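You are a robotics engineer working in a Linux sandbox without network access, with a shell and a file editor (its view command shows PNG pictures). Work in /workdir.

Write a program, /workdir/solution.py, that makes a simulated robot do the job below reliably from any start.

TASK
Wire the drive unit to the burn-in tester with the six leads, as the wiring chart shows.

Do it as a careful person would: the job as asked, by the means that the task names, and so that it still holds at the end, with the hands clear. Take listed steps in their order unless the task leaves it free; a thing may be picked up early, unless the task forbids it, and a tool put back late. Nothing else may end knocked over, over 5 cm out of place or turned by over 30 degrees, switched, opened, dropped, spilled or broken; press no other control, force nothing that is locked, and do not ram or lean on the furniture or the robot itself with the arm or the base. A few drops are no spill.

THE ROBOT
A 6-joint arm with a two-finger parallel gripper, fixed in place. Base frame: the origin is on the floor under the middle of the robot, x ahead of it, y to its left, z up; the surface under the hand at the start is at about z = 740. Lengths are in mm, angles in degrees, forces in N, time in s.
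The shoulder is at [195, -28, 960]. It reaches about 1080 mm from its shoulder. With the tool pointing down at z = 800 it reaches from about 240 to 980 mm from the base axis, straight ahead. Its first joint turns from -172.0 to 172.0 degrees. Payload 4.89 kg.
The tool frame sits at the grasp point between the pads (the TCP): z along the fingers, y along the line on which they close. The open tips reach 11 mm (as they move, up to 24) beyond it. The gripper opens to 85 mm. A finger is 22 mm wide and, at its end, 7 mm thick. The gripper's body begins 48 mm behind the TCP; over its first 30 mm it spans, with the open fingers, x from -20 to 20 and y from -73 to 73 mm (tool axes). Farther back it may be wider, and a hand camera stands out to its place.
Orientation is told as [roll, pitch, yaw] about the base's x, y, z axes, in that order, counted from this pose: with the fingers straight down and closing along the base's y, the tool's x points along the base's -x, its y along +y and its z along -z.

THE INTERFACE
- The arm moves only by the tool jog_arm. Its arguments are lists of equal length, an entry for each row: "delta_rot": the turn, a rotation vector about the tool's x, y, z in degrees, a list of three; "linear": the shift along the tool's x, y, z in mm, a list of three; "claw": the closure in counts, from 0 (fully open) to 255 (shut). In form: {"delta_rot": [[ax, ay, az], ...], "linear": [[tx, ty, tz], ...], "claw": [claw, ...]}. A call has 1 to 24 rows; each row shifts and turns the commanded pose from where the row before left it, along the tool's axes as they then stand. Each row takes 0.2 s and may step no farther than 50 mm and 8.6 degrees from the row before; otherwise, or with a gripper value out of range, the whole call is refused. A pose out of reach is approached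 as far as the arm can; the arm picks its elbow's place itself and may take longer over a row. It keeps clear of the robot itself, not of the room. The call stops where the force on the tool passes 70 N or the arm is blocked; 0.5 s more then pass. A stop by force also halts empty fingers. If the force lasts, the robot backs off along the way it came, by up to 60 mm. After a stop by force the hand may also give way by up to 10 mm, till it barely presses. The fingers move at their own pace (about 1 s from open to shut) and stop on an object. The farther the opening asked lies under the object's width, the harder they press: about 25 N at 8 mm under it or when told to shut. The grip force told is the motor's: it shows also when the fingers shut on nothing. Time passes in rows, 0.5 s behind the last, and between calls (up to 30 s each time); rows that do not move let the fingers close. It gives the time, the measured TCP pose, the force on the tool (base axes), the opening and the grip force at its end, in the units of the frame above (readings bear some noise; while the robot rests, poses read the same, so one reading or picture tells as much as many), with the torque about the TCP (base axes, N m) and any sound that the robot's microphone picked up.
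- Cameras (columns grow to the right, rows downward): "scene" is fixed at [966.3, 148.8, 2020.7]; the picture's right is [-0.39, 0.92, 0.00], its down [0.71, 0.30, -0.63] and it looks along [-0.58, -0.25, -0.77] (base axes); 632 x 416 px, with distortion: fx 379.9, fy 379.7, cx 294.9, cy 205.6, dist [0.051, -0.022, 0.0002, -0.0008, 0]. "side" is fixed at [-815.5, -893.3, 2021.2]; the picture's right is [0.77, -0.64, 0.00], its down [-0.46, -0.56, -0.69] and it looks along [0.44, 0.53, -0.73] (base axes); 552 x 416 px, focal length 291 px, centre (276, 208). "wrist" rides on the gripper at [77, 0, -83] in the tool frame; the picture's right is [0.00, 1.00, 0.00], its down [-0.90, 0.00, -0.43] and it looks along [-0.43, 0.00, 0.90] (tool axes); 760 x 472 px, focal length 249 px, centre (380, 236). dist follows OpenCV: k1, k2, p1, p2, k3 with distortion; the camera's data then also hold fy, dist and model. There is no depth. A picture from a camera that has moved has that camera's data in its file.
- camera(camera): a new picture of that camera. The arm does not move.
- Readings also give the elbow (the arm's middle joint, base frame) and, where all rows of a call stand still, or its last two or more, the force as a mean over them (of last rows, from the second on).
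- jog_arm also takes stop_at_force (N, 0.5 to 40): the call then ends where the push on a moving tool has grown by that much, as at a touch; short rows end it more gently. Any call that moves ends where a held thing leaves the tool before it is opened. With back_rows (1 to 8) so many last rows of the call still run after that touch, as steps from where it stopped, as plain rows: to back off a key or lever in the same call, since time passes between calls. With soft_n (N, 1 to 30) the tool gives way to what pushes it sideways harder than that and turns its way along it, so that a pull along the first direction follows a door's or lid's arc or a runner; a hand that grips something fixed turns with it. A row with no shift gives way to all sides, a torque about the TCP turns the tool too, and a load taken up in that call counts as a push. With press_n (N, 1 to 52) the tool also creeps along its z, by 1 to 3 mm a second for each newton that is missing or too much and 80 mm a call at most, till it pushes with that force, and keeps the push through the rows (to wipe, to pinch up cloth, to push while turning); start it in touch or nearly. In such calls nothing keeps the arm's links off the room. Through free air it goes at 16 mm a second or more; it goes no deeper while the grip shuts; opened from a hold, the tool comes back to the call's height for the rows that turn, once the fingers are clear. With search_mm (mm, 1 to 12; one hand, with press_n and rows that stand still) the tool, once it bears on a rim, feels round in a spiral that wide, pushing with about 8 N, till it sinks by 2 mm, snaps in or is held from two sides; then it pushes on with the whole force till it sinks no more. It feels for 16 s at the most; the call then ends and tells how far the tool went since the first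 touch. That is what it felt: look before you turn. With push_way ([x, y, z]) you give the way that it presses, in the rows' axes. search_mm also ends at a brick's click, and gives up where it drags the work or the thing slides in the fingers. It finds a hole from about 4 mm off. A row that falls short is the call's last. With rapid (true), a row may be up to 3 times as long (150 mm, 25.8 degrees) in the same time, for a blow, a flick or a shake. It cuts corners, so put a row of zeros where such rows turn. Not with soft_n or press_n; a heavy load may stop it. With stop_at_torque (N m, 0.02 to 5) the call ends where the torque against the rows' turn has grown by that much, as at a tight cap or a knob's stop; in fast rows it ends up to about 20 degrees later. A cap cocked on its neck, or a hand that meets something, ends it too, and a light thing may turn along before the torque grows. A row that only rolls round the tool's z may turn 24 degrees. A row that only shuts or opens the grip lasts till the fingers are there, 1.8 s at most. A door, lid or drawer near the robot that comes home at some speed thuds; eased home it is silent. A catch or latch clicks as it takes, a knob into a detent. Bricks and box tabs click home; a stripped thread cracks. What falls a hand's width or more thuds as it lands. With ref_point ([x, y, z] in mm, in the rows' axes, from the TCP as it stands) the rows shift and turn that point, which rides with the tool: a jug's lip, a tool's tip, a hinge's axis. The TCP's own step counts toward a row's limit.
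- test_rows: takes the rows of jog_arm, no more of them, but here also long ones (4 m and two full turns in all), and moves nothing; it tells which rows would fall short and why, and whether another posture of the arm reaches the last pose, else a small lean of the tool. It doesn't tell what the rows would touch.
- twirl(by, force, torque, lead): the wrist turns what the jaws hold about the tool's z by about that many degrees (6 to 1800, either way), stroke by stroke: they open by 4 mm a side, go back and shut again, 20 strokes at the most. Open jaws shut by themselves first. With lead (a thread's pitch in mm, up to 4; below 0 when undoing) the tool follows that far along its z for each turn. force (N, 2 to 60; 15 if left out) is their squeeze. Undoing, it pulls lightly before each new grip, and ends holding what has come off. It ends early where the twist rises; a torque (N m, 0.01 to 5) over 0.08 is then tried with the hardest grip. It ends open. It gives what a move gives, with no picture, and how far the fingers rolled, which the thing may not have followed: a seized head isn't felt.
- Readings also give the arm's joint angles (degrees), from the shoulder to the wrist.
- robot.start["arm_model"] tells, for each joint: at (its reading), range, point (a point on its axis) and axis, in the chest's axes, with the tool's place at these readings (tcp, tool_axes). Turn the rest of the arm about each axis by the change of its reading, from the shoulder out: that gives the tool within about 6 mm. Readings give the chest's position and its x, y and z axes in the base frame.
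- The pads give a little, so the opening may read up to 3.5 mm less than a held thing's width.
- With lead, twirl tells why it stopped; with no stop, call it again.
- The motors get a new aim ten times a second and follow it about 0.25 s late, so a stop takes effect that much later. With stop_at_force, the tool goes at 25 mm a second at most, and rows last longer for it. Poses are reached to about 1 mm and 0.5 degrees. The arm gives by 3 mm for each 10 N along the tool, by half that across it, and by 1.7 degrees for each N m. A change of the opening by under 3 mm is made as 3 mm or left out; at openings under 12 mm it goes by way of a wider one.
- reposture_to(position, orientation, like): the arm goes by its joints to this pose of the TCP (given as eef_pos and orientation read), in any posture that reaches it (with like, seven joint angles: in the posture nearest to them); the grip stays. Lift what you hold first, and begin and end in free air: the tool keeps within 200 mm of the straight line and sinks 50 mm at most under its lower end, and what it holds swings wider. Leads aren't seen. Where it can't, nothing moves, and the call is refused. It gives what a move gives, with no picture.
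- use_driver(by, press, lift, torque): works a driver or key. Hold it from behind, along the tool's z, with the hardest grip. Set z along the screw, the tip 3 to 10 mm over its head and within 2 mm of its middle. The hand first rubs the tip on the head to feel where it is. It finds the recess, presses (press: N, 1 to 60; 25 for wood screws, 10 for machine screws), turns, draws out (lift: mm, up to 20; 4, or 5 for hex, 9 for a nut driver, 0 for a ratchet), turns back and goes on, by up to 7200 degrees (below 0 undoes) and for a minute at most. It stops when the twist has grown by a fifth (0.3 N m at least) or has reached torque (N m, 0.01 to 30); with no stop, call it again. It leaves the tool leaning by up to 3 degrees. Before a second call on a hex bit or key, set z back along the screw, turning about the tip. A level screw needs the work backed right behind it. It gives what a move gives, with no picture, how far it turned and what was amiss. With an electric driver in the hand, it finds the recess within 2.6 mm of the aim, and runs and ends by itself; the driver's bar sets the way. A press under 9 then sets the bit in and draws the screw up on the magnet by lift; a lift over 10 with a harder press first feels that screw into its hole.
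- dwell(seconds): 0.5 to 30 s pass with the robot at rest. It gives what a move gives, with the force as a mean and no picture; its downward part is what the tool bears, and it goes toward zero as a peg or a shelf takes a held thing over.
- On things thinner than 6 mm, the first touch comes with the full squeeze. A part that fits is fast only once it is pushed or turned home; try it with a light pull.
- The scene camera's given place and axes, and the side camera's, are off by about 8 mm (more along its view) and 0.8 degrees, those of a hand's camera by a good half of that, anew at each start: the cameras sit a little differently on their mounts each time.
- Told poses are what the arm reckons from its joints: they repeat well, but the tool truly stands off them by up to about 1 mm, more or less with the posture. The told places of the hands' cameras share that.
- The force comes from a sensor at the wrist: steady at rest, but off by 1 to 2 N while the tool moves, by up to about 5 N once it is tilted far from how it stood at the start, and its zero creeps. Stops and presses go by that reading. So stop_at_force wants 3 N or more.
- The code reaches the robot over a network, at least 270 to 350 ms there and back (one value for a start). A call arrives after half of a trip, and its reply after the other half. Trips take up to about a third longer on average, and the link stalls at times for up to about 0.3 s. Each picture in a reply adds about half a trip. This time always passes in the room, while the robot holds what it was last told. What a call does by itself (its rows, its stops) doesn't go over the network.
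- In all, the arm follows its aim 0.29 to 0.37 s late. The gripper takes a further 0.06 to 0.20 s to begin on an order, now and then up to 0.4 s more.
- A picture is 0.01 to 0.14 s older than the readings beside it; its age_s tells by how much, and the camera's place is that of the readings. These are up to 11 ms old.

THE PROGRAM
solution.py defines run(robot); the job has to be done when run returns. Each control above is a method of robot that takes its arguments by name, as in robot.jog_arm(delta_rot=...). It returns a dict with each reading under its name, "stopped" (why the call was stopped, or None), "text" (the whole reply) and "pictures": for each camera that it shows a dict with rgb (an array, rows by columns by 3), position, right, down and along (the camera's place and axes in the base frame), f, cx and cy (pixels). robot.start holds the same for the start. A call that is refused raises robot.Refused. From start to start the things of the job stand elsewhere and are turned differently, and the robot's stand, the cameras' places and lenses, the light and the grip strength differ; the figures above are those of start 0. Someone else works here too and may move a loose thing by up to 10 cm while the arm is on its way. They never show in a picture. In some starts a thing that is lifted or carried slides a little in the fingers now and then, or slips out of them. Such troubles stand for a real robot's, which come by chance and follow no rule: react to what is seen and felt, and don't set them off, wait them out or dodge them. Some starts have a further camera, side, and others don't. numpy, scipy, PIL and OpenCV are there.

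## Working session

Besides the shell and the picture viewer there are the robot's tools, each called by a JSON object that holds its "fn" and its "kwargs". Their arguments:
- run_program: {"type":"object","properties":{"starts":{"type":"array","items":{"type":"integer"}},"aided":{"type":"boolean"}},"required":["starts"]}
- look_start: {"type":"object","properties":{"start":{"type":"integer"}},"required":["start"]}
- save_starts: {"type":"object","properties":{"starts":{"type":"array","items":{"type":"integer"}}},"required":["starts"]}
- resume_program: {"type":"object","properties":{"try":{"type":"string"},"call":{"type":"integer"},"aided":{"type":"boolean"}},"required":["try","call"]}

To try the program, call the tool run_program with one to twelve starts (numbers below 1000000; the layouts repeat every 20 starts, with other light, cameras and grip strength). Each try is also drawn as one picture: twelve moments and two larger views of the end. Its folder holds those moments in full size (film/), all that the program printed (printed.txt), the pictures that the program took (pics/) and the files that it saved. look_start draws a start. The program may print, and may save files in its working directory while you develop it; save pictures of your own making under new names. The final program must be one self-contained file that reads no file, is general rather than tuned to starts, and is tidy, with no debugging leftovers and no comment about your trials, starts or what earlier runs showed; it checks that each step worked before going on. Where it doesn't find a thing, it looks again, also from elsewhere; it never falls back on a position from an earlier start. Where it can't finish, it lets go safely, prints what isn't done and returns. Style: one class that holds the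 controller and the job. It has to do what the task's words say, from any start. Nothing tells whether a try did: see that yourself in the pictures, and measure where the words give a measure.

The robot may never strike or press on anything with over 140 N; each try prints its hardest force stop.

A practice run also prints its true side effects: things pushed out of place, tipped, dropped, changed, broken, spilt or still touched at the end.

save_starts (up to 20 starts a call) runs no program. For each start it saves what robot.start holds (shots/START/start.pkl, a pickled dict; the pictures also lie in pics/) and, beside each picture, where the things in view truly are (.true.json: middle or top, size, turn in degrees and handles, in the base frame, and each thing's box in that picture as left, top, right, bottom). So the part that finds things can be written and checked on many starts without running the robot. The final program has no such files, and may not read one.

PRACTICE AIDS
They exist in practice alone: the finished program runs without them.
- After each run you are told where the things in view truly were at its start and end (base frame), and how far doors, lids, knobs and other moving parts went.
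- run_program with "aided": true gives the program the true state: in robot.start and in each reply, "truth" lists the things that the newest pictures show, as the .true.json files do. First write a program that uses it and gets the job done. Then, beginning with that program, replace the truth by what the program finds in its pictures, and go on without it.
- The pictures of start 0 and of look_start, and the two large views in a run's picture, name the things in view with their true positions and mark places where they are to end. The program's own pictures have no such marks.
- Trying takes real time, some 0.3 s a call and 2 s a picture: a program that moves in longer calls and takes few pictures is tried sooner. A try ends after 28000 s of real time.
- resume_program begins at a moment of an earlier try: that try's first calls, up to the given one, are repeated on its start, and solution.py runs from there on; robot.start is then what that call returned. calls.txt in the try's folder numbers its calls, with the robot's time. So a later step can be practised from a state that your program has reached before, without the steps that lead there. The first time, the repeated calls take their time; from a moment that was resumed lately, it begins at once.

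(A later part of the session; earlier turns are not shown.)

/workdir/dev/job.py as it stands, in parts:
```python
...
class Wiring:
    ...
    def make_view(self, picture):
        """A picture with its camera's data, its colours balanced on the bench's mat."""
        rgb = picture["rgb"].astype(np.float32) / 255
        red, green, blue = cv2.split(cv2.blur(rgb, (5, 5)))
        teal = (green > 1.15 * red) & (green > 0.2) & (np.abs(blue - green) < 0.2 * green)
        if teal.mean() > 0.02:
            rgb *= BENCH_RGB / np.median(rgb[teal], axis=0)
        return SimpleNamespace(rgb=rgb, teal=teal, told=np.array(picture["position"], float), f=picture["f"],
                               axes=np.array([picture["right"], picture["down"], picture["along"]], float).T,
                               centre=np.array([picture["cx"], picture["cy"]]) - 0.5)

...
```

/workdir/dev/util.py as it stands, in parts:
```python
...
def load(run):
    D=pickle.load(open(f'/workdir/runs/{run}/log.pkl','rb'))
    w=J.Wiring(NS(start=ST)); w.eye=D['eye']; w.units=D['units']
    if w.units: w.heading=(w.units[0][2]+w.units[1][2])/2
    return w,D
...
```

View /workdir/pics/t2.png

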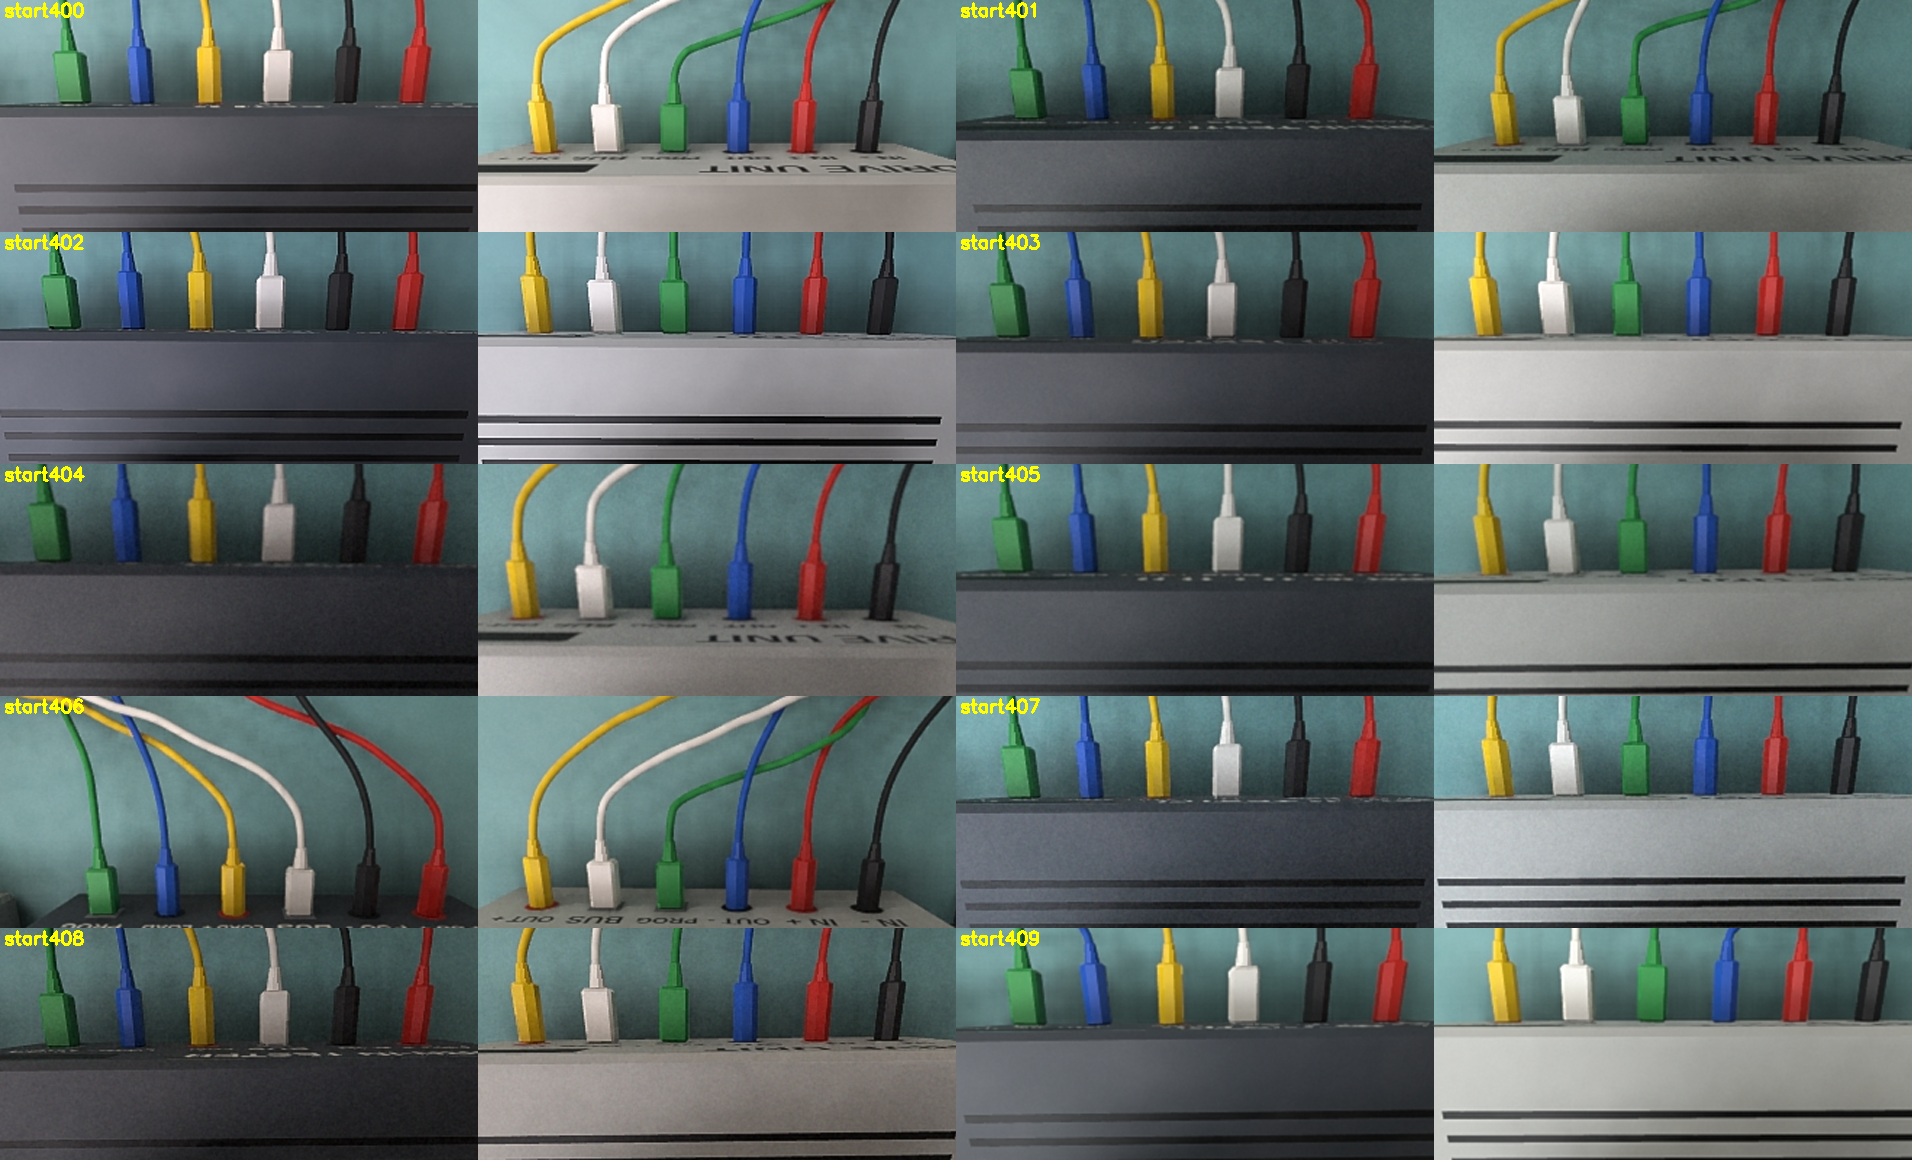

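{"fn": "run_program", "kwargs": {"starts": [410,411,412,413,414,415,416,417,418,419]}}

```text
start 410: the program ran to its end; ended at 847 s after 379 calls; force stops 0; side effects: none; picture: runs/038_start410/film.png
truly, at the start (base frame, mm): red test lead middle [276.0, -302.0, 743.0]; red test plug middle [384.0, -390.0, 746.0], turned -138.0 degrees; red test plug middle [353.0, -418.0, 746.0], turned -137.0 degrees; black test lead middle [595.0, -154.0, 742.0]; black test plug middle [666.0, -274.0, 746.0], turned -158.0 degrees; black test plug middle [625.0, -290.0, 746.0], turned -158.0 degrees; white test lead middle [70.0, -554.0, 744.0]; white test plug middle [182.0, -642.0, 745.0], turned -132.0 degrees; white test plug middle [150.0, -662.0, 745.0], turned -135.0 degrees; yellow test lead middle [483.0, -224.0, 742.0]; yellow test plug middle [534.0, -354.0, 746.0], turned -168.0 degrees; yellow test plug middle [491.0, -363.0, 746.0], turned -168.0 degrees; blue test lead middle [133.0, -549.0, 742.0]; blue test plug middle [270.0, -563.0, 746.0], turned -109.0 degrees; blue test plug middle [261.0, -604.0, 746.0], turned -108.0 degrees; green test lead middle [310.0, -408.0, 742.0]
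truly, at the end (base frame, mm): red test lead middle [420.0, -391.0, 758.0]; red test plug middle [607.0, -346.0, 780.0], turned -135.0 degrees; red test plug middle [377.0, -576.0, 780.0], turned -135.0 degrees; black test lead middle [407.0, -379.0, 759.0]; black test plug middle [582.0, -371.0, 780.0], turned -135.0 degrees; black test plug middle [402.0, -551.0, 780.0], turned -135.0 degrees; white test lead middle [366.0, -462.0, 768.0]; white test plug middle [556.0, -396.0, 780.0], turned -135.0 degrees; white test plug middle [300.0, -652.0, 780.0], turned -135.0 degrees; yellow test lead middle [339.0, -487.0, 763.0]; yellow test plug middle [531.0, -422.0, 780.0], turned -135.0 degrees; yellow test plug middle [275.0, -678.0, 780.0], turned -135.0 degrees; blue test lead middle [339.0, -438.0, 762.0]; blue test plug middle [505.0, -448.0, 780.0], turned -135.0 degrees; blue test plug middle [351.0, -602.0, 780.0], turned -135.0 degrees; green test lead middle [317.0, -462.0, 755.0]
All six leads are wired as the chart shows.

start 411: the program ran to its end; ended at 726 s after 336 calls; force stops 0; side effects: none; picture: runs/038_start411/film.png
truly, at the start (base frame, mm): red test lead middle [439.0, -276.0, 750.0]; red test plug middle [538.0, -362.0, 746.0], turned -141.0 degrees; red test plug middle [504.0, -391.0, 746.0], turned -140.0 degrees; black test lead middle [608.0, -54.0, 742.0]; black test plug middle [704.0, -155.0, 746.0], turned -146.0 degrees; black test plug middle [668.0, -180.0, 746.0], turned -146.0 degrees; white test lead middle [189.0, -358.0, 742.0]; white test plug middle [225.0, -492.0, 745.0], turned -174.0 degrees; white test plug middle [181.0, -496.0, 745.0], turned -174.0 degrees; yellow test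 lead middle [427.0, -235.0, 742.0]; yellow test plug middle [561.0, -252.0, 746.0], turned -112.0 degrees; yellow test plug middle [556.0, -295.0, 746.0], turned -111.0 degrees; blue test lead middle [278.0, -316.0, 742.0]; blue test plug middle [348.0, -437.0, 746.0], turned -159.0 degrees; blue test plug middle [307.0, -452.0, 746.0], turned -159.0 degrees; green test lead middle [373.0, -246.0, 744.0]
truly, at the end (base frame, mm): red test lead middle [490.0, -325.0, 765.0]; red test plug middle [678.0, -275.0, 780.0], turned -135.0 degrees; red test plug middle [448.0, -505.0, 780.0], turned -135.0 degrees; black test lead middle [477.0, -307.0, 761.0]; black test plug middle [653.0, -301.0, 780.0], turned -135.0 degrees; black test plug middle [473.0, -480.0, 780.0], turned -135.0 degrees; white test lead middle [436.0, -390.0, 771.0]; white test plug middle [626.0, -325.0, 780.0], turned -135.0 degrees; white test plug middle [371.0, -581.0, 780.0], turned -135.0 degrees; yellow test lead middle [410.0, -417.0, 766.0]; yellow test plug middle [602.0, -351.0, 780.0], turned -135.0 degrees; yellow test plug middle [346.0, -607.0, 780.0], turned -135.0 degrees; blue test lead middle [406.0, -377.0, 758.0]; blue test plug middle [576.0, -377.0, 780.0], turned -135.0 degrees; blue test plug middle [422.0, -531.0, 780.0], turned -135.0 degrees; green test lead middle [391.0, -389.0, 756.0]
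All six leads are wired as the chart shows.

start 412: the program ran to its end; ended at 872 s after 398 calls; force stops 0; side effects: none; picture: runs/038_start412/film.png
truly, at the start (base frame, mm): red test lead middle [286.0, -366.0, 744.0]; red test plug middle [337.0, -504.0, 746.0], turned -172.0 degrees; red test plug middle [275.0, -500.0, 746.0], turned -168.0 degrees; black test lead middle [475.0, -150.0, 742.0]; black test plug middle [557.0, -264.0, 746.0], turned -153.0 degrees; black test plug middle [518.0, -283.0, 746.0], turned -153.0 degrees; white test lead middle [106.0, -579.0, 743.0]; white test plug middle [165.0, -705.0, 745.0], turned -163.0 degrees; white test plug middle [122.0, -715.0, 745.0], turned -164.0 degrees; yellow test lead middle [386.0, -237.0, 742.0]; yellow test plug middle [484.0, -336.0, 746.0], turned -144.0 degrees; yellow test plug middle [449.0, -362.0, 746.0], turned -144.0 degrees; blue test lead middle [62.0, -500.0, 743.0]; blue test plug middle [200.0, -517.0, 746.0], turned -113.0 degrees; green test lead middle [243.0, -364.0, 743.0]; green test plug middle [377.0, -396.0, 746.0], turned -109.0 degrees
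truly, at the end (base frame, mm): red test lead middle [386.0, -424.0, 759.0]; red test plug middle [572.0, -381.0, 780.0], turned -135.0 degrees; red test plug middle [341.0, -611.0, 780.0], turned -136.0 degrees; black test lead middle [374.0, -412.0, 760.0]; black test plug middle [546.0, -407.0, 780.0], turned -135.0 degrees; black test plug middle [367.0, -586.0, 780.0], turned -135.0 degrees; white test lead middle [351.0, -519.0, 773.0]; white test plug middle [520.0, -432.0, 780.0], turned -135.0 degrees; white test plug middle [264.0, -687.0, 780.0], turned -135.0 degrees; yellow test lead middle [300.0, -522.0, 764.0]; yellow test plug middle [496.0, -458.0, 780.0], turned -135.0 degrees; yellow test plug middle [240.0, -713.0, 780.0], turned -135.0 degrees; blue test lead middle [310.0, -530.0, 770.0]; blue test plug middle [316.0, -637.0, 780.0], turned -135.0 degrees; blue test plug middle [470.0, -483.0, 780.0], turned -135.0 degrees; green test lead middle [365.0, -499.0, 791.0]
All six leads are wired as the chart shows.

start 413: the program ran to its end; ended at 822 s after 362 calls; force stops 0; side effects: none; picture: runs/038_start413/film.png
truly, at the start (base frame, mm): red test lead middle [333.0, -384.0, 742.0]; red test plug middle [436.0, -479.0, 746.0], turned -142.0 degrees; red test plug middle [401.0, -506.0, 746.0], turned -142.0 degrees; black test lead middle [660.0, -161.0, 742.0]; black test plug middle [776.0, -238.0, 746.0], turned -133.0 degrees; black test plug middle [746.0, -270.0, 746.0], turned -133.0 degrees; white test lead middle [176.0, -448.0, 745.0]; white test plug middle [239.0, -570.0, 746.0], turned -157.0 degrees; white test plug middle [198.0, -585.0, 746.0], turned -167.0 degrees; yellow test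 lead middle [535.0, -239.0, 742.0]; yellow test plug middle [640.0, -331.0, 746.0], turned -140.0 degrees; yellow test plug middle [606.0, -359.0, 746.0], turned -140.0 degrees; blue test lead middle [234.0, -496.0, 743.0]; blue test plug middle [322.0, -604.0, 746.0], turned -131.0 degrees; green test lead middle [410.0, -304.0, 742.0]; green test plug middle [493.0, -415.0, 745.0], turned -153.0 degrees
truly, at the end (base frame, mm): red test lead middle [489.0, -391.0, 762.0]; red test plug middle [678.0, -346.0, 780.0], turned -135.0 degrees; red test plug middle [448.0, -576.0, 780.0], turned -135.0 degrees; black test lead middle [478.0, -376.0, 764.0]; black test plug middle [653.0, -371.0, 780.0], turned -135.0 degrees; black test plug middle [473.0, -551.0, 780.0], turned -135.0 degrees; white test lead middle [440.0, -465.0, 773.0]; white test plug middle [627.0, -396.0, 780.0], turned -135.0 degrees; white test plug middle [371.0, -652.0, 780.0], turned -135.0 degrees; yellow test lead middle [409.0, -488.0, 765.0]; yellow test plug middle [602.0, -422.0, 780.0], turned -135.0 degrees; yellow test plug middle [346.0, -678.0, 780.0], turned -135.0 degrees; blue test lead middle [430.0, -423.0, 758.0]; blue test plug middle [576.0, -448.0, 780.0], turned -135.0 degrees; blue test plug middle [422.0, -601.0, 780.0], turned -136.0 degrees; green test lead middle [400.0, -452.0, 756.0]
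All six leads are wired as the chart shows.

start 414: the program ran to its end; ended at 3829 s after 2092 calls; force stops 0; side effects: none; picture: runs/038_start414/film.png
truly, at the start (base frame, mm): red test lead middle [242.0, -486.0, 745.0]; red test plug middle [379.0, -508.0, 746.0], turned -110.0 degrees; red test plug middle [367.0, -550.0, 746.0], turned -108.0 degrees; black test lead middle [411.0, -224.0, 742.0]; black test plug middle [528.0, -300.0, 746.0], turned -130.0 degrees; black test plug middle [496.0, -334.0, 746.0], turned -129.0 degrees; white test lead middle [154.0, -474.0, 743.0]; white test plug middle [222.0, -599.0, 745.0], turned -161.0 degrees; white test plug middle [179.0, -608.0, 745.0], turned -162.0 degrees; yellow test lead middle [485.0, -256.0, 744.0]; yellow test plug middle [616.0, -281.0, 746.0], turned -119.0 degrees; yellow test plug middle [601.0, -353.0, 746.0], turned -121.0 degrees; blue test lead middle [248.0, -493.0, 744.0]; blue test plug middle [334.0, -605.0, 746.0], turned -150.0 degrees; blue test plug middle [294.0, -623.0, 746.0], turned -151.0 degrees; green test lead middle [356.0, -320.0, 742.0]
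truly, at the end (base frame, mm): red test lead middle [447.0, -543.0, 755.0]; red test plug middle [530.0, -408.0, 752.0], turned 173.0 degrees; red test plug middle [462.0, -548.0, 746.0], turned 151.0 degrees; black test lead middle [441.0, -414.0, 759.0]; black test plug middle [617.0, -407.0, 780.0], turned -135.0 degrees; black test plug middle [438.0, -586.0, 780.0], turned -135.0 degrees; white test lead middle [430.0, -516.0, 766.0]; white test plug middle [591.0, -431.0, 780.0], turned -135.0 degrees; white test plug middle [335.0, -687.0, 780.0], turned -135.0 degrees; yellow test lead middle [380.0, -525.0, 756.0]; yellow test plug middle [566.0, -458.0, 780.0], turned -134.0 degrees; yellow test plug middle [310.0, -713.0, 780.0], turned -135.0 degrees; blue test lead middle [400.0, -485.0, 753.0]; blue test plug middle [540.0, -483.0, 780.0], turned -134.0 degrees; blue test plug middle [387.0, -637.0, 780.0], turned -135.0 degrees; green test lead middle [349.0, -502.0, 754.0]
Not done: the red lead is not home in the left unit.
Not done: the red lead is not home in the right unit.

start 415: the program ran to its end; ended at 1098 s after 506 calls; force stops 0; side effects: none; picture: runs/038_start415/film.png
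truly, at the start (base frame, mm): red test lead middle [267.0, -339.0, 742.0]; red test plug middle [381.0, -420.0, 746.0], turned -134.0 degrees; red test plug middle [350.0, -451.0, 746.0], turned -134.0 degrees; black test lead middle [476.0, -181.0, 745.0]; black test plug middle [618.0, -162.0, 746.0], turned -93.0 degrees; black test plug middle [608.0, -224.0, 746.0], turned -100.0 degrees; white test lead middle [88.0, -463.0, 742.0]; white test plug middle [212.0, -523.0, 745.0], turned -125.0 degrees; white test plug middle [187.0, -559.0, 745.0], turned -125.0 degrees; yellow test lead middle [475.0, -145.0, 744.0]; yellow test plug middle [547.0, -266.0, 746.0], turned -163.0 degrees; yellow test plug middle [504.0, -281.0, 746.0], turned -153.0 degrees; blue test lead middle [270.0, -420.0, 742.0]; blue test plug middle [387.0, -502.0, 746.0], turned -146.0 degrees; blue test plug middle [350.0, -526.0, 746.0], turned -147.0 degrees; green test lead middle [333.0, -301.0, 742.0]
truly, at the end (base frame, mm): red test lead middle [455.0, -355.0, 762.0]; red test plug middle [643.0, -310.0, 780.0], turned -135.0 degrees; red test plug middle [412.0, -541.0, 780.0], turned -135.0 degrees; black test lead middle [474.0, -393.0, 773.0]; black test plug middle [617.0, -336.0, 780.0], turned -133.0 degrees; black test plug middle [437.0, -515.0, 780.0], turned -136.0 degrees; white test lead middle [398.0, -425.0, 771.0]; white test plug middle [591.0, -361.0, 780.0], turned -134.0 degrees; white test plug middle [335.0, -617.0, 780.0], turned -136.0 degrees; yellow test lead middle [408.0, -455.0, 772.0]; yellow test plug middle [566.0, -387.0, 780.0], turned -135.0 degrees; yellow test plug middle [311.0, -642.0, 780.0], turned -137.0 degrees; blue test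 lead middle [367.0, -411.0, 760.0]; blue test plug middle [541.0, -412.0, 780.0], turned -135.0 degrees; blue test plug middle [387.0, -566.0, 780.0], turned -135.0 degrees; green test lead middle [360.0, -429.0, 773.0]
All six leads are wired as the chart shows.

start 416: the program ran to its end; ended at 988 s after 437 calls; force stops 0; side effects: none; picture: runs/038_start416/film.png
truly, at the start (base frame, mm): red test lead middle [250.0, -444.0, 742.0]; red test plug middle [389.0, -464.0, 746.0], turned -107.0 degrees; red test plug middle [376.0, -506.0, 746.0], turned -107.0 degrees; black test lead middle [595.0, -196.0, 742.0]; black test plug middle [713.0, -270.0, 746.0], turned -131.0 degrees; black test plug middle [685.0, -303.0, 746.0], turned -131.0 degrees; white test lead middle [191.0, -589.0, 743.0]; white test plug middle [303.0, -669.0, 745.0], turned -134.0 degrees; white test plug middle [273.0, -701.0, 745.0], turned -135.0 degrees; yellow test lead middle [505.0, -262.0, 742.0]; yellow test plug middle [632.0, -319.0, 746.0], turned -123.0 degrees; yellow test plug middle [608.0, -356.0, 746.0], turned -123.0 degrees; blue test lead middle [134.0, -490.0, 743.0]; blue test plug middle [276.0, -516.0, 746.0], turned -108.0 degrees; blue test plug middle [255.0, -544.0, 746.0], turned -101.0 degrees; green test lead middle [342.0, -404.0, 742.0]
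truly, at the end (base frame, mm): red test lead middle [456.0, -423.0, 758.0]; red test plug middle [643.0, -381.0, 780.0], turned -135.0 degrees; red test plug middle [412.0, -612.0, 780.0], turned -135.0 degrees; black test lead middle [440.0, -414.0, 760.0]; black test plug middle [617.0, -407.0, 780.0], turned -135.0 degrees; black test plug middle [438.0, -586.0, 780.0], turned -135.0 degrees; white test lead middle [401.0, -497.0, 767.0]; white test plug middle [591.0, -431.0, 780.0], turned -135.0 degrees; white test plug middle [335.0, -687.0, 780.0], turned -135.0 degrees; yellow test lead middle [372.0, -521.0, 771.0]; yellow test plug middle [566.0, -457.0, 780.0], turned -135.0 degrees; yellow test plug middle [310.0, -713.0, 780.0], turned -135.0 degrees; blue test lead middle [376.0, -471.0, 761.0]; blue test plug middle [541.0, -483.0, 780.0], turned -135.0 degrees; blue test plug middle [387.0, -637.0, 780.0], turned -135.0 degrees; green test lead middle [351.0, -497.0, 756.0]
All six leads are wired as the chart shows.

start 417: the program ran to its end; ended at 1173 s after 524 calls; force stops 0; side effects: none; picture: runs/038_start417/film.png
truly, at the start (base frame, mm): red test lead middle [591.0, -355.0, 744.0]; red test plug middle [631.0, -488.0, 746.0], turned -172.0 degrees; red test plug middle [588.0, -494.0, 746.0], turned -171.0 degrees; black test lead middle [684.0, -220.0, 742.0]; black test plug middle [820.0, -252.0, 746.0], turned -112.0 degrees; black test plug middle [803.0, -293.0, 746.0], turned -112.0 degrees; white test lead middle [295.0, -560.0, 742.0]; white test plug middle [413.0, -633.0, 745.0], turned -131.0 degrees; white test plug middle [384.0, -666.0, 745.0], turned -131.0 degrees; yellow test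 lead middle [614.0, -279.0, 744.0]; yellow test plug middle [745.0, -332.0, 746.0], turned -120.0 degrees; yellow test plug middle [720.0, -367.0, 746.0], turned -118.0 degrees; blue test lead middle [418.0, -410.0, 742.0]; blue test plug middle [500.0, -523.0, 746.0], turned -153.0 degrees; blue test plug middle [461.0, -543.0, 746.0], turned -153.0 degrees; green test lead middle [580.0, -318.0, 746.0]
truly, at the end (base frame, mm): red test lead middle [639.0, -390.0, 757.0]; red test plug middle [819.0, -346.0, 780.0], turned -134.0 degrees; red test plug middle [589.0, -576.0, 780.0], turned -135.0 degrees; black test lead middle [621.0, -378.0, 759.0]; black test plug middle [794.0, -371.0, 780.0], turned -135.0 degrees; black test plug middle [614.0, -551.0, 780.0], turned -135.0 degrees; white test lead middle [577.0, -460.0, 763.0]; white test plug middle [768.0, -396.0, 780.0], turned -134.0 degrees; white test plug middle [512.0, -652.0, 780.0], turned -136.0 degrees; yellow test lead middle [557.0, -487.0, 768.0]; yellow test plug middle [743.0, -422.0, 780.0], turned -134.0 degrees; yellow test plug middle [487.0, -678.0, 780.0], turned -135.0 degrees; blue test lead middle [570.0, -456.0, 760.0]; blue test plug middle [718.0, -448.0, 780.0], turned -135.0 degrees; blue test plug middle [564.0, -602.0, 780.0], turned -135.0 degrees; green test lead middle [531.0, -464.0, 757.0]
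All six leads are wired as the chart shows.

start 418: the program ran to its end; ended at 912 s after 412 calls; force stops 0; side effects: none; picture: runs/038_start418/film.png
truly, at the start (base frame, mm): red test lead middle [335.0, -427.0, 744.0]; red test plug middle [377.0, -555.0, 746.0], turned -168.0 degrees; red test plug middle [347.0, -570.0, 746.0], turned -170.0 degrees; black test lead middle [543.0, -308.0, 742.0]; black test plug middle [659.0, -385.0, 746.0], turned -133.0 degrees; black test plug middle [629.0, -417.0, 746.0], turned -133.0 degrees; white test lead middle [112.0, -737.0, 742.0]; white test plug middle [237.0, -797.0, 745.0], turned -125.0 degrees; white test plug middle [212.0, -833.0, 745.0], turned -125.0 degrees; yellow test lead middle [452.0, -328.0, 742.0]; yellow test plug middle [557.0, -420.0, 746.0], turned -140.0 degrees; yellow test plug middle [524.0, -448.0, 746.0], turned -140.0 degrees; blue test lead middle [275.0, -559.0, 742.0]; blue test plug middle [340.0, -683.0, 746.0], turned -161.0 degrees; blue test plug middle [298.0, -697.0, 746.0], turned -161.0 degrees; green test lead middle [387.0, -435.0, 742.0]
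truly, at the end (base frame, mm): red test lead middle [457.0, -495.0, 758.0]; red test plug middle [643.0, -452.0, 780.0], turned -135.0 degrees; red test plug middle [412.0, -682.0, 780.0], turned -135.0 degrees; black test lead middle [445.0, -484.0, 756.0]; black test plug middle [617.0, -477.0, 780.0], turned -135.0 degrees; black test plug middle [438.0, -657.0, 780.0], turned -135.0 degrees; white test lead middle [401.0, -567.0, 765.0]; white test plug middle [591.0, -502.0, 780.0], turned -134.0 degrees; white test plug middle [335.0, -758.0, 780.0], turned -135.0 degrees; yellow test lead middle [374.0, -591.0, 766.0]; yellow test plug middle [566.0, -528.0, 780.0], turned -135.0 degrees; yellow test plug middle [310.0, -784.0, 780.0], turned -135.0 degrees; blue test lead middle [365.0, -565.0, 758.0]; blue test plug middle [541.0, -554.0, 780.0], turned -135.0 degrees; blue test plug middle [387.0, -708.0, 780.0], turned -135.0 degrees; green test lead middle [355.0, -573.0, 756.0]
All six leads are wired as the chart shows.

start 419: the program ran to its end; ended at 824 s after 377 calls; force stops 0; side effects: none; picture: runs/038_start419/film.png
truly, at the start (base frame, mm): red test lead middle [388.0, -344.0, 742.0]; red test plug middle [478.0, -451.0, 746.0], turned -149.0 degrees; red test plug middle [441.0, -474.0, 746.0], turned -149.0 degrees; black test lead middle [640.0, -169.0, 742.0]; black test plug middle [777.0, -195.0, 746.0], turned -110.0 degrees; black test plug middle [762.0, -236.0, 746.0], turned -110.0 degrees; white test lead middle [140.0, -547.0, 742.0]; white test plug middle [277.0, -567.0, 745.0], turned -107.0 degrees; white test plug middle [264.0, -609.0, 745.0], turned -107.0 degrees; yellow test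 lead middle [452.0, -230.0, 743.0]; yellow test plug middle [584.0, -272.0, 746.0], turned -115.0 degrees; yellow test plug middle [567.0, -314.0, 746.0], turned -120.0 degrees; blue test lead middle [248.0, -409.0, 742.0]; blue test plug middle [357.0, -495.0, 746.0], turned -137.0 degrees; blue test plug middle [325.0, -525.0, 746.0], turned -137.0 degrees; green test lead middle [455.0, -290.0, 743.0]
truly, at the end (base frame, mm): red test lead middle [524.0, -355.0, 761.0]; red test plug middle [713.0, -310.0, 780.0], turned -135.0 degrees; red test plug middle [483.0, -541.0, 780.0], turned -135.0 degrees; black test lead middle [513.0, -342.0, 762.0]; black test plug middle [688.0, -336.0, 780.0], turned -135.0 degrees; black test plug middle [508.0, -515.0, 780.0], turned -135.0 degrees; white test lead middle [471.0, -425.0, 772.0]; white test plug middle [662.0, -361.0, 780.0], turned -135.0 degrees; white test plug middle [406.0, -617.0, 780.0], turned -135.0 degrees; yellow test lead middle [449.0, -454.0, 768.0]; yellow test plug middle [637.0, -387.0, 780.0], turned -135.0 degrees; yellow test plug middle [381.0, -643.0, 780.0], turned -135.0 degrees; blue test lead middle [447.0, -399.0, 761.0]; blue test plug middle [612.0, -412.0, 780.0], turned -135.0 degrees; blue test plug middle [457.0, -566.0, 780.0], turned -135.0 degrees; green test lead middle [428.0, -466.0, 763.0]
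All six leads are wired as the chart shows.
```

```bash
cd /workdir/dev; cat > seq2.py <<'E'
# seq2.py run lo hi every : overview pictures of a run without a log
import sys,glob,json,cv2,numpy as np
r=sys.argv[1]; lo,hi,every=map(int,sys.argv[2:5])
fs=sorted(glob.glob(f'/workdir/runs/{r}/pics/*wrist.json'),key=lambda s:int(s.split('/')[-1].split('_')[0]))
ov=[f for f in fs[8:] if json.load(open(f))['position'][2]>1070]
print(len(fs),len(ov),[int(f.split('/')[-1].split('_')[0]) for f in ov])
ims=[]
for k,f in list(enumerate(ov))[lo:hi:every]:
    im=cv2.imread(f[:-4]+'png')[0:290,90:670][::-1,::-1].copy()
    im=cv2.resize(im,None,fx=.84,fy=.84,interpolation=cv2.INTER_AREA)
    cv2.putText(im,f"{k}: {f.split('/')[-1][:-11]}",(4,235),0,.5,(0,0,0),1); ims.append(im)
while len(ims)%4: ims.append(np.zeros_like(ims[0]))
cv2.imwrite('/workdir/pics/seq.png',np.vstack([np.hstack(ims[i:i+4]) for i in range(0,len(ims),4)]))
E
python3 seq2.py 038_start414 0 24 1; tail -45 ../runs/038_start414/calls.txt | tr '\n' ';'
```

```text
784 150 [21, 51, 81, 110, 134, 160, 186, 208, 231, 256, 279, 302, 350, 374, 399, 416, 437, 458, 479, 527, 551, 561, 571, 592, 612, 632, 653, 676, 698, 726, 746, 767, 784, 805, 837, 861, 893, 913, 936, 960, 970, 993, 1004, 1014, 1024, 1034, 1044, 1068, 1078, 1088, 1098, 1108, 1118, 1142, 1152, 1162, 1172, 1182, 1192, 1202, 1212, 1223, 1233, 1243, 1266, 1276, 1286, 1297, 1307, 1317, 1327, 1337, 1347, 1357, 1367, 1377, 1388, 1398, 1408, 1418, 1428, 1438, 1448, 1472, 1482, 1492, 1502, 1512, 1522, 1532, 1542, 1552, 1562, 1573, 1583, 1593, 1603, 1613, 1623, 1633, 1643, 1653, 1663, 1674, 1684, 1694, 1704, 1714, 1724, 1734, 1744, 1754, 1764, 1775, 1785, 1795, 1818, 1828, 1838, 1848, 1858, 1868, 1879, 1889, 1899, 1909, 1919, 1929, 1939, 1949, 1959, 1969, 1979, 1989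, 2000, 2010, 2020, 2030, 2040, 2050, 2060, 2070, 2080, 2090, 2100, 2111, 2121, 2131, 2141, 2151]
2048 3756.6 s camera;2049 3759.1 s jog_arm;2050 3759.4 s camera;2051 3763.0 s jog_arm;2052 3763.3 s camera;2053 3765.8 s jog_arm;2054 3766.1 s camera;2055 3768.8 s jog_arm;2056 3769.1 s camera;2057 3771.8 s jog_arm;2058 3772.1 s camera;2059 3774.5 s jog_arm;2060 3774.8 s camera;2061 3777.5 s jog_arm;2062 3777.8 s camera;2063 3781.1 s jog_arm;2064 3781.3 s camera;2065 3784.0 s jog_arm;2066 3784.3 s camera;2067 3786.8 s jog_arm;2068 3787.1 s camera;2069 3789.6 s jog_arm;2070 3789.9 s camera;2071 3792.7 s jog_arm;2072 3793.0 s camera;2073 3795.3 s jog_arm;2074 3795.6 s camera;2075 3798.4 s jog_arm;2076 3798.7 s camera;2077 3801.3 s jog_arm;2078 3801.6 s camera;2079 3804.0 s jog_arm;2080 3806.5 s jog_arm;2081 3808.4 s jog_arm;2082 3810.5 s jog_arm;2083 3812.0 s jog_arm;2084 3813.1 s jog_arm;2085 3814.7 s jog_arm;2086 3816.8 s jog_arm;2087 3820.0 s jog_arm;2088 3821.7 s jog_arm;2089 3822.0 s camera;2090 3825.5 s jog_arm;2091 3825.7 s camera;2092 3829.2 s jog_arm;
```

View /workdir/pics/seq.png

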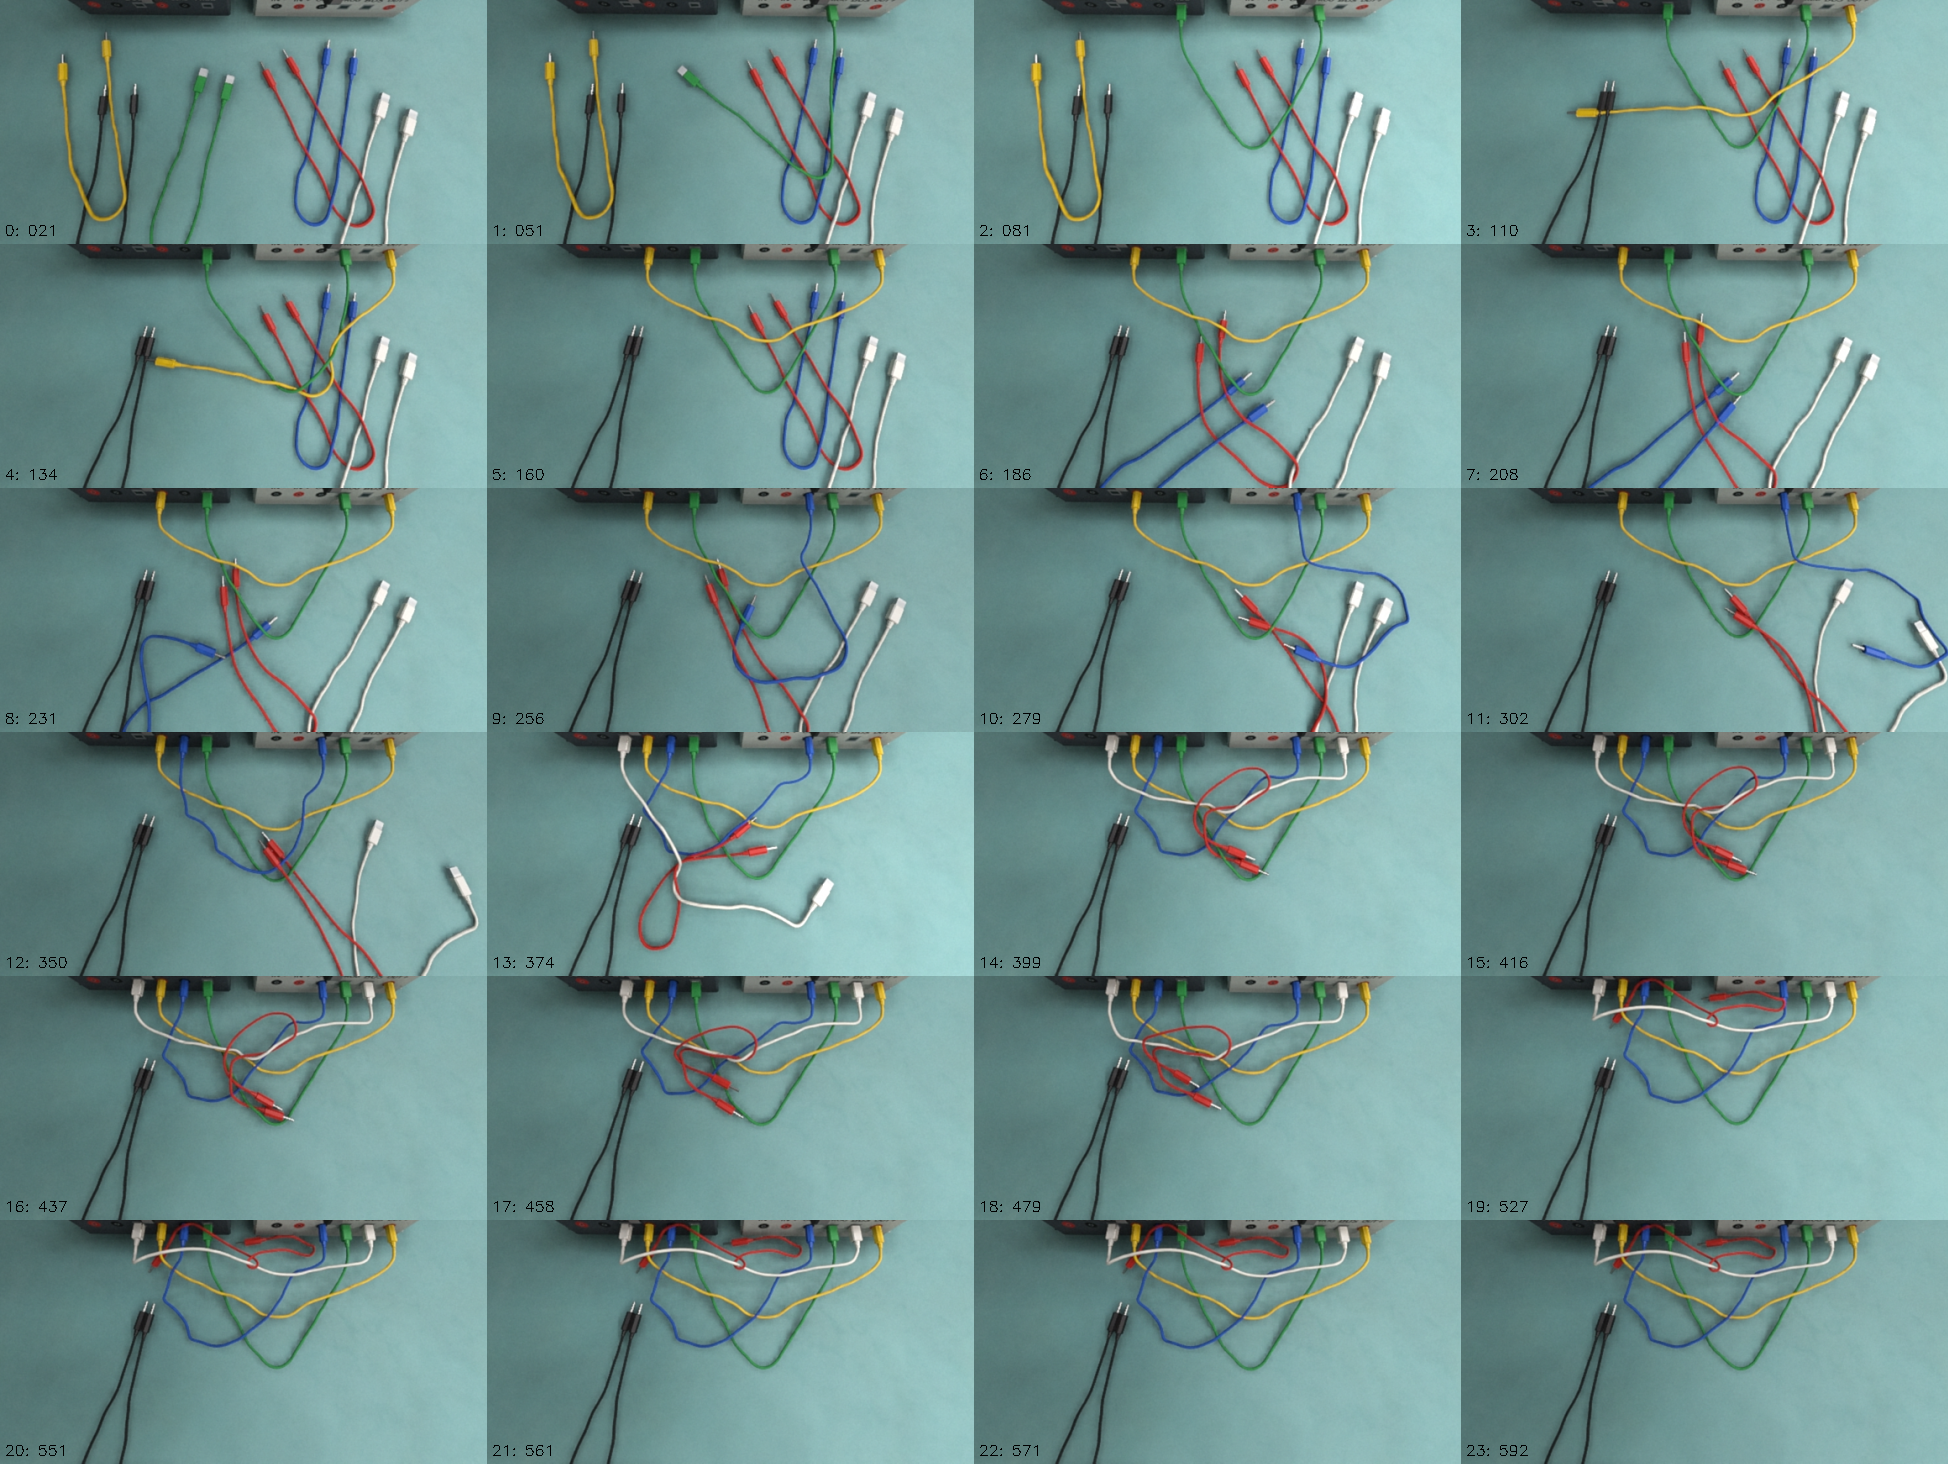

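```bash
cd /workdir/dev; python3 seq2.py 038_start414 24 150 6 >/dev/null; ls ../runs/038_start414/pics | grep png | awk -F_ '$1>=479 && $1<=551' | tr '\n' ' '; python3 - <<'E'
import cv2,glob,numpy as np
fs=sorted([f for f in glob.glob('/workdir/runs/038_start414/pics/*wrist.png') if 479<int(f.split('/')[-1].split('_')[0])<527],key=lambda s:int(s.split('/')[-1].split('_')[0]))[:8]
ims=[cv2.resize(cv2.imread(f),(487,302),interpolation=cv2.INTER_AREA) for f in fs]
for i,f in zip(ims,fs): cv2.putText(i,f.split('/')[-1],(4,20),0,.5,(0,255,255),1)
while len(ims)%4: ims.append(np.zeros_like(ims[0]))
b=np.vstack([np.hstack(ims[i:i+4]) for i in range(0,len(ims),4)])
a=cv2.imread('/workdir/pics/seq.png')[:244*4]
cv2.imwrite('/workdir/pics/t1.png',np.vstack([b[:,:a.shape[1]],a[:,:b.shape[1]]]))
E
```

```text
479_wrist.png 481_wrist.png 483_wrist.png 498_wrist.png 500_wrist.png 512_wrist.png 514_wrist.png 525_wrist.png 527_wrist.png 529_wrist.png 531_wrist.png 533_wrist.png 535_wrist.png 547_wrist.png 549_wrist.png 551_wrist.png 
```

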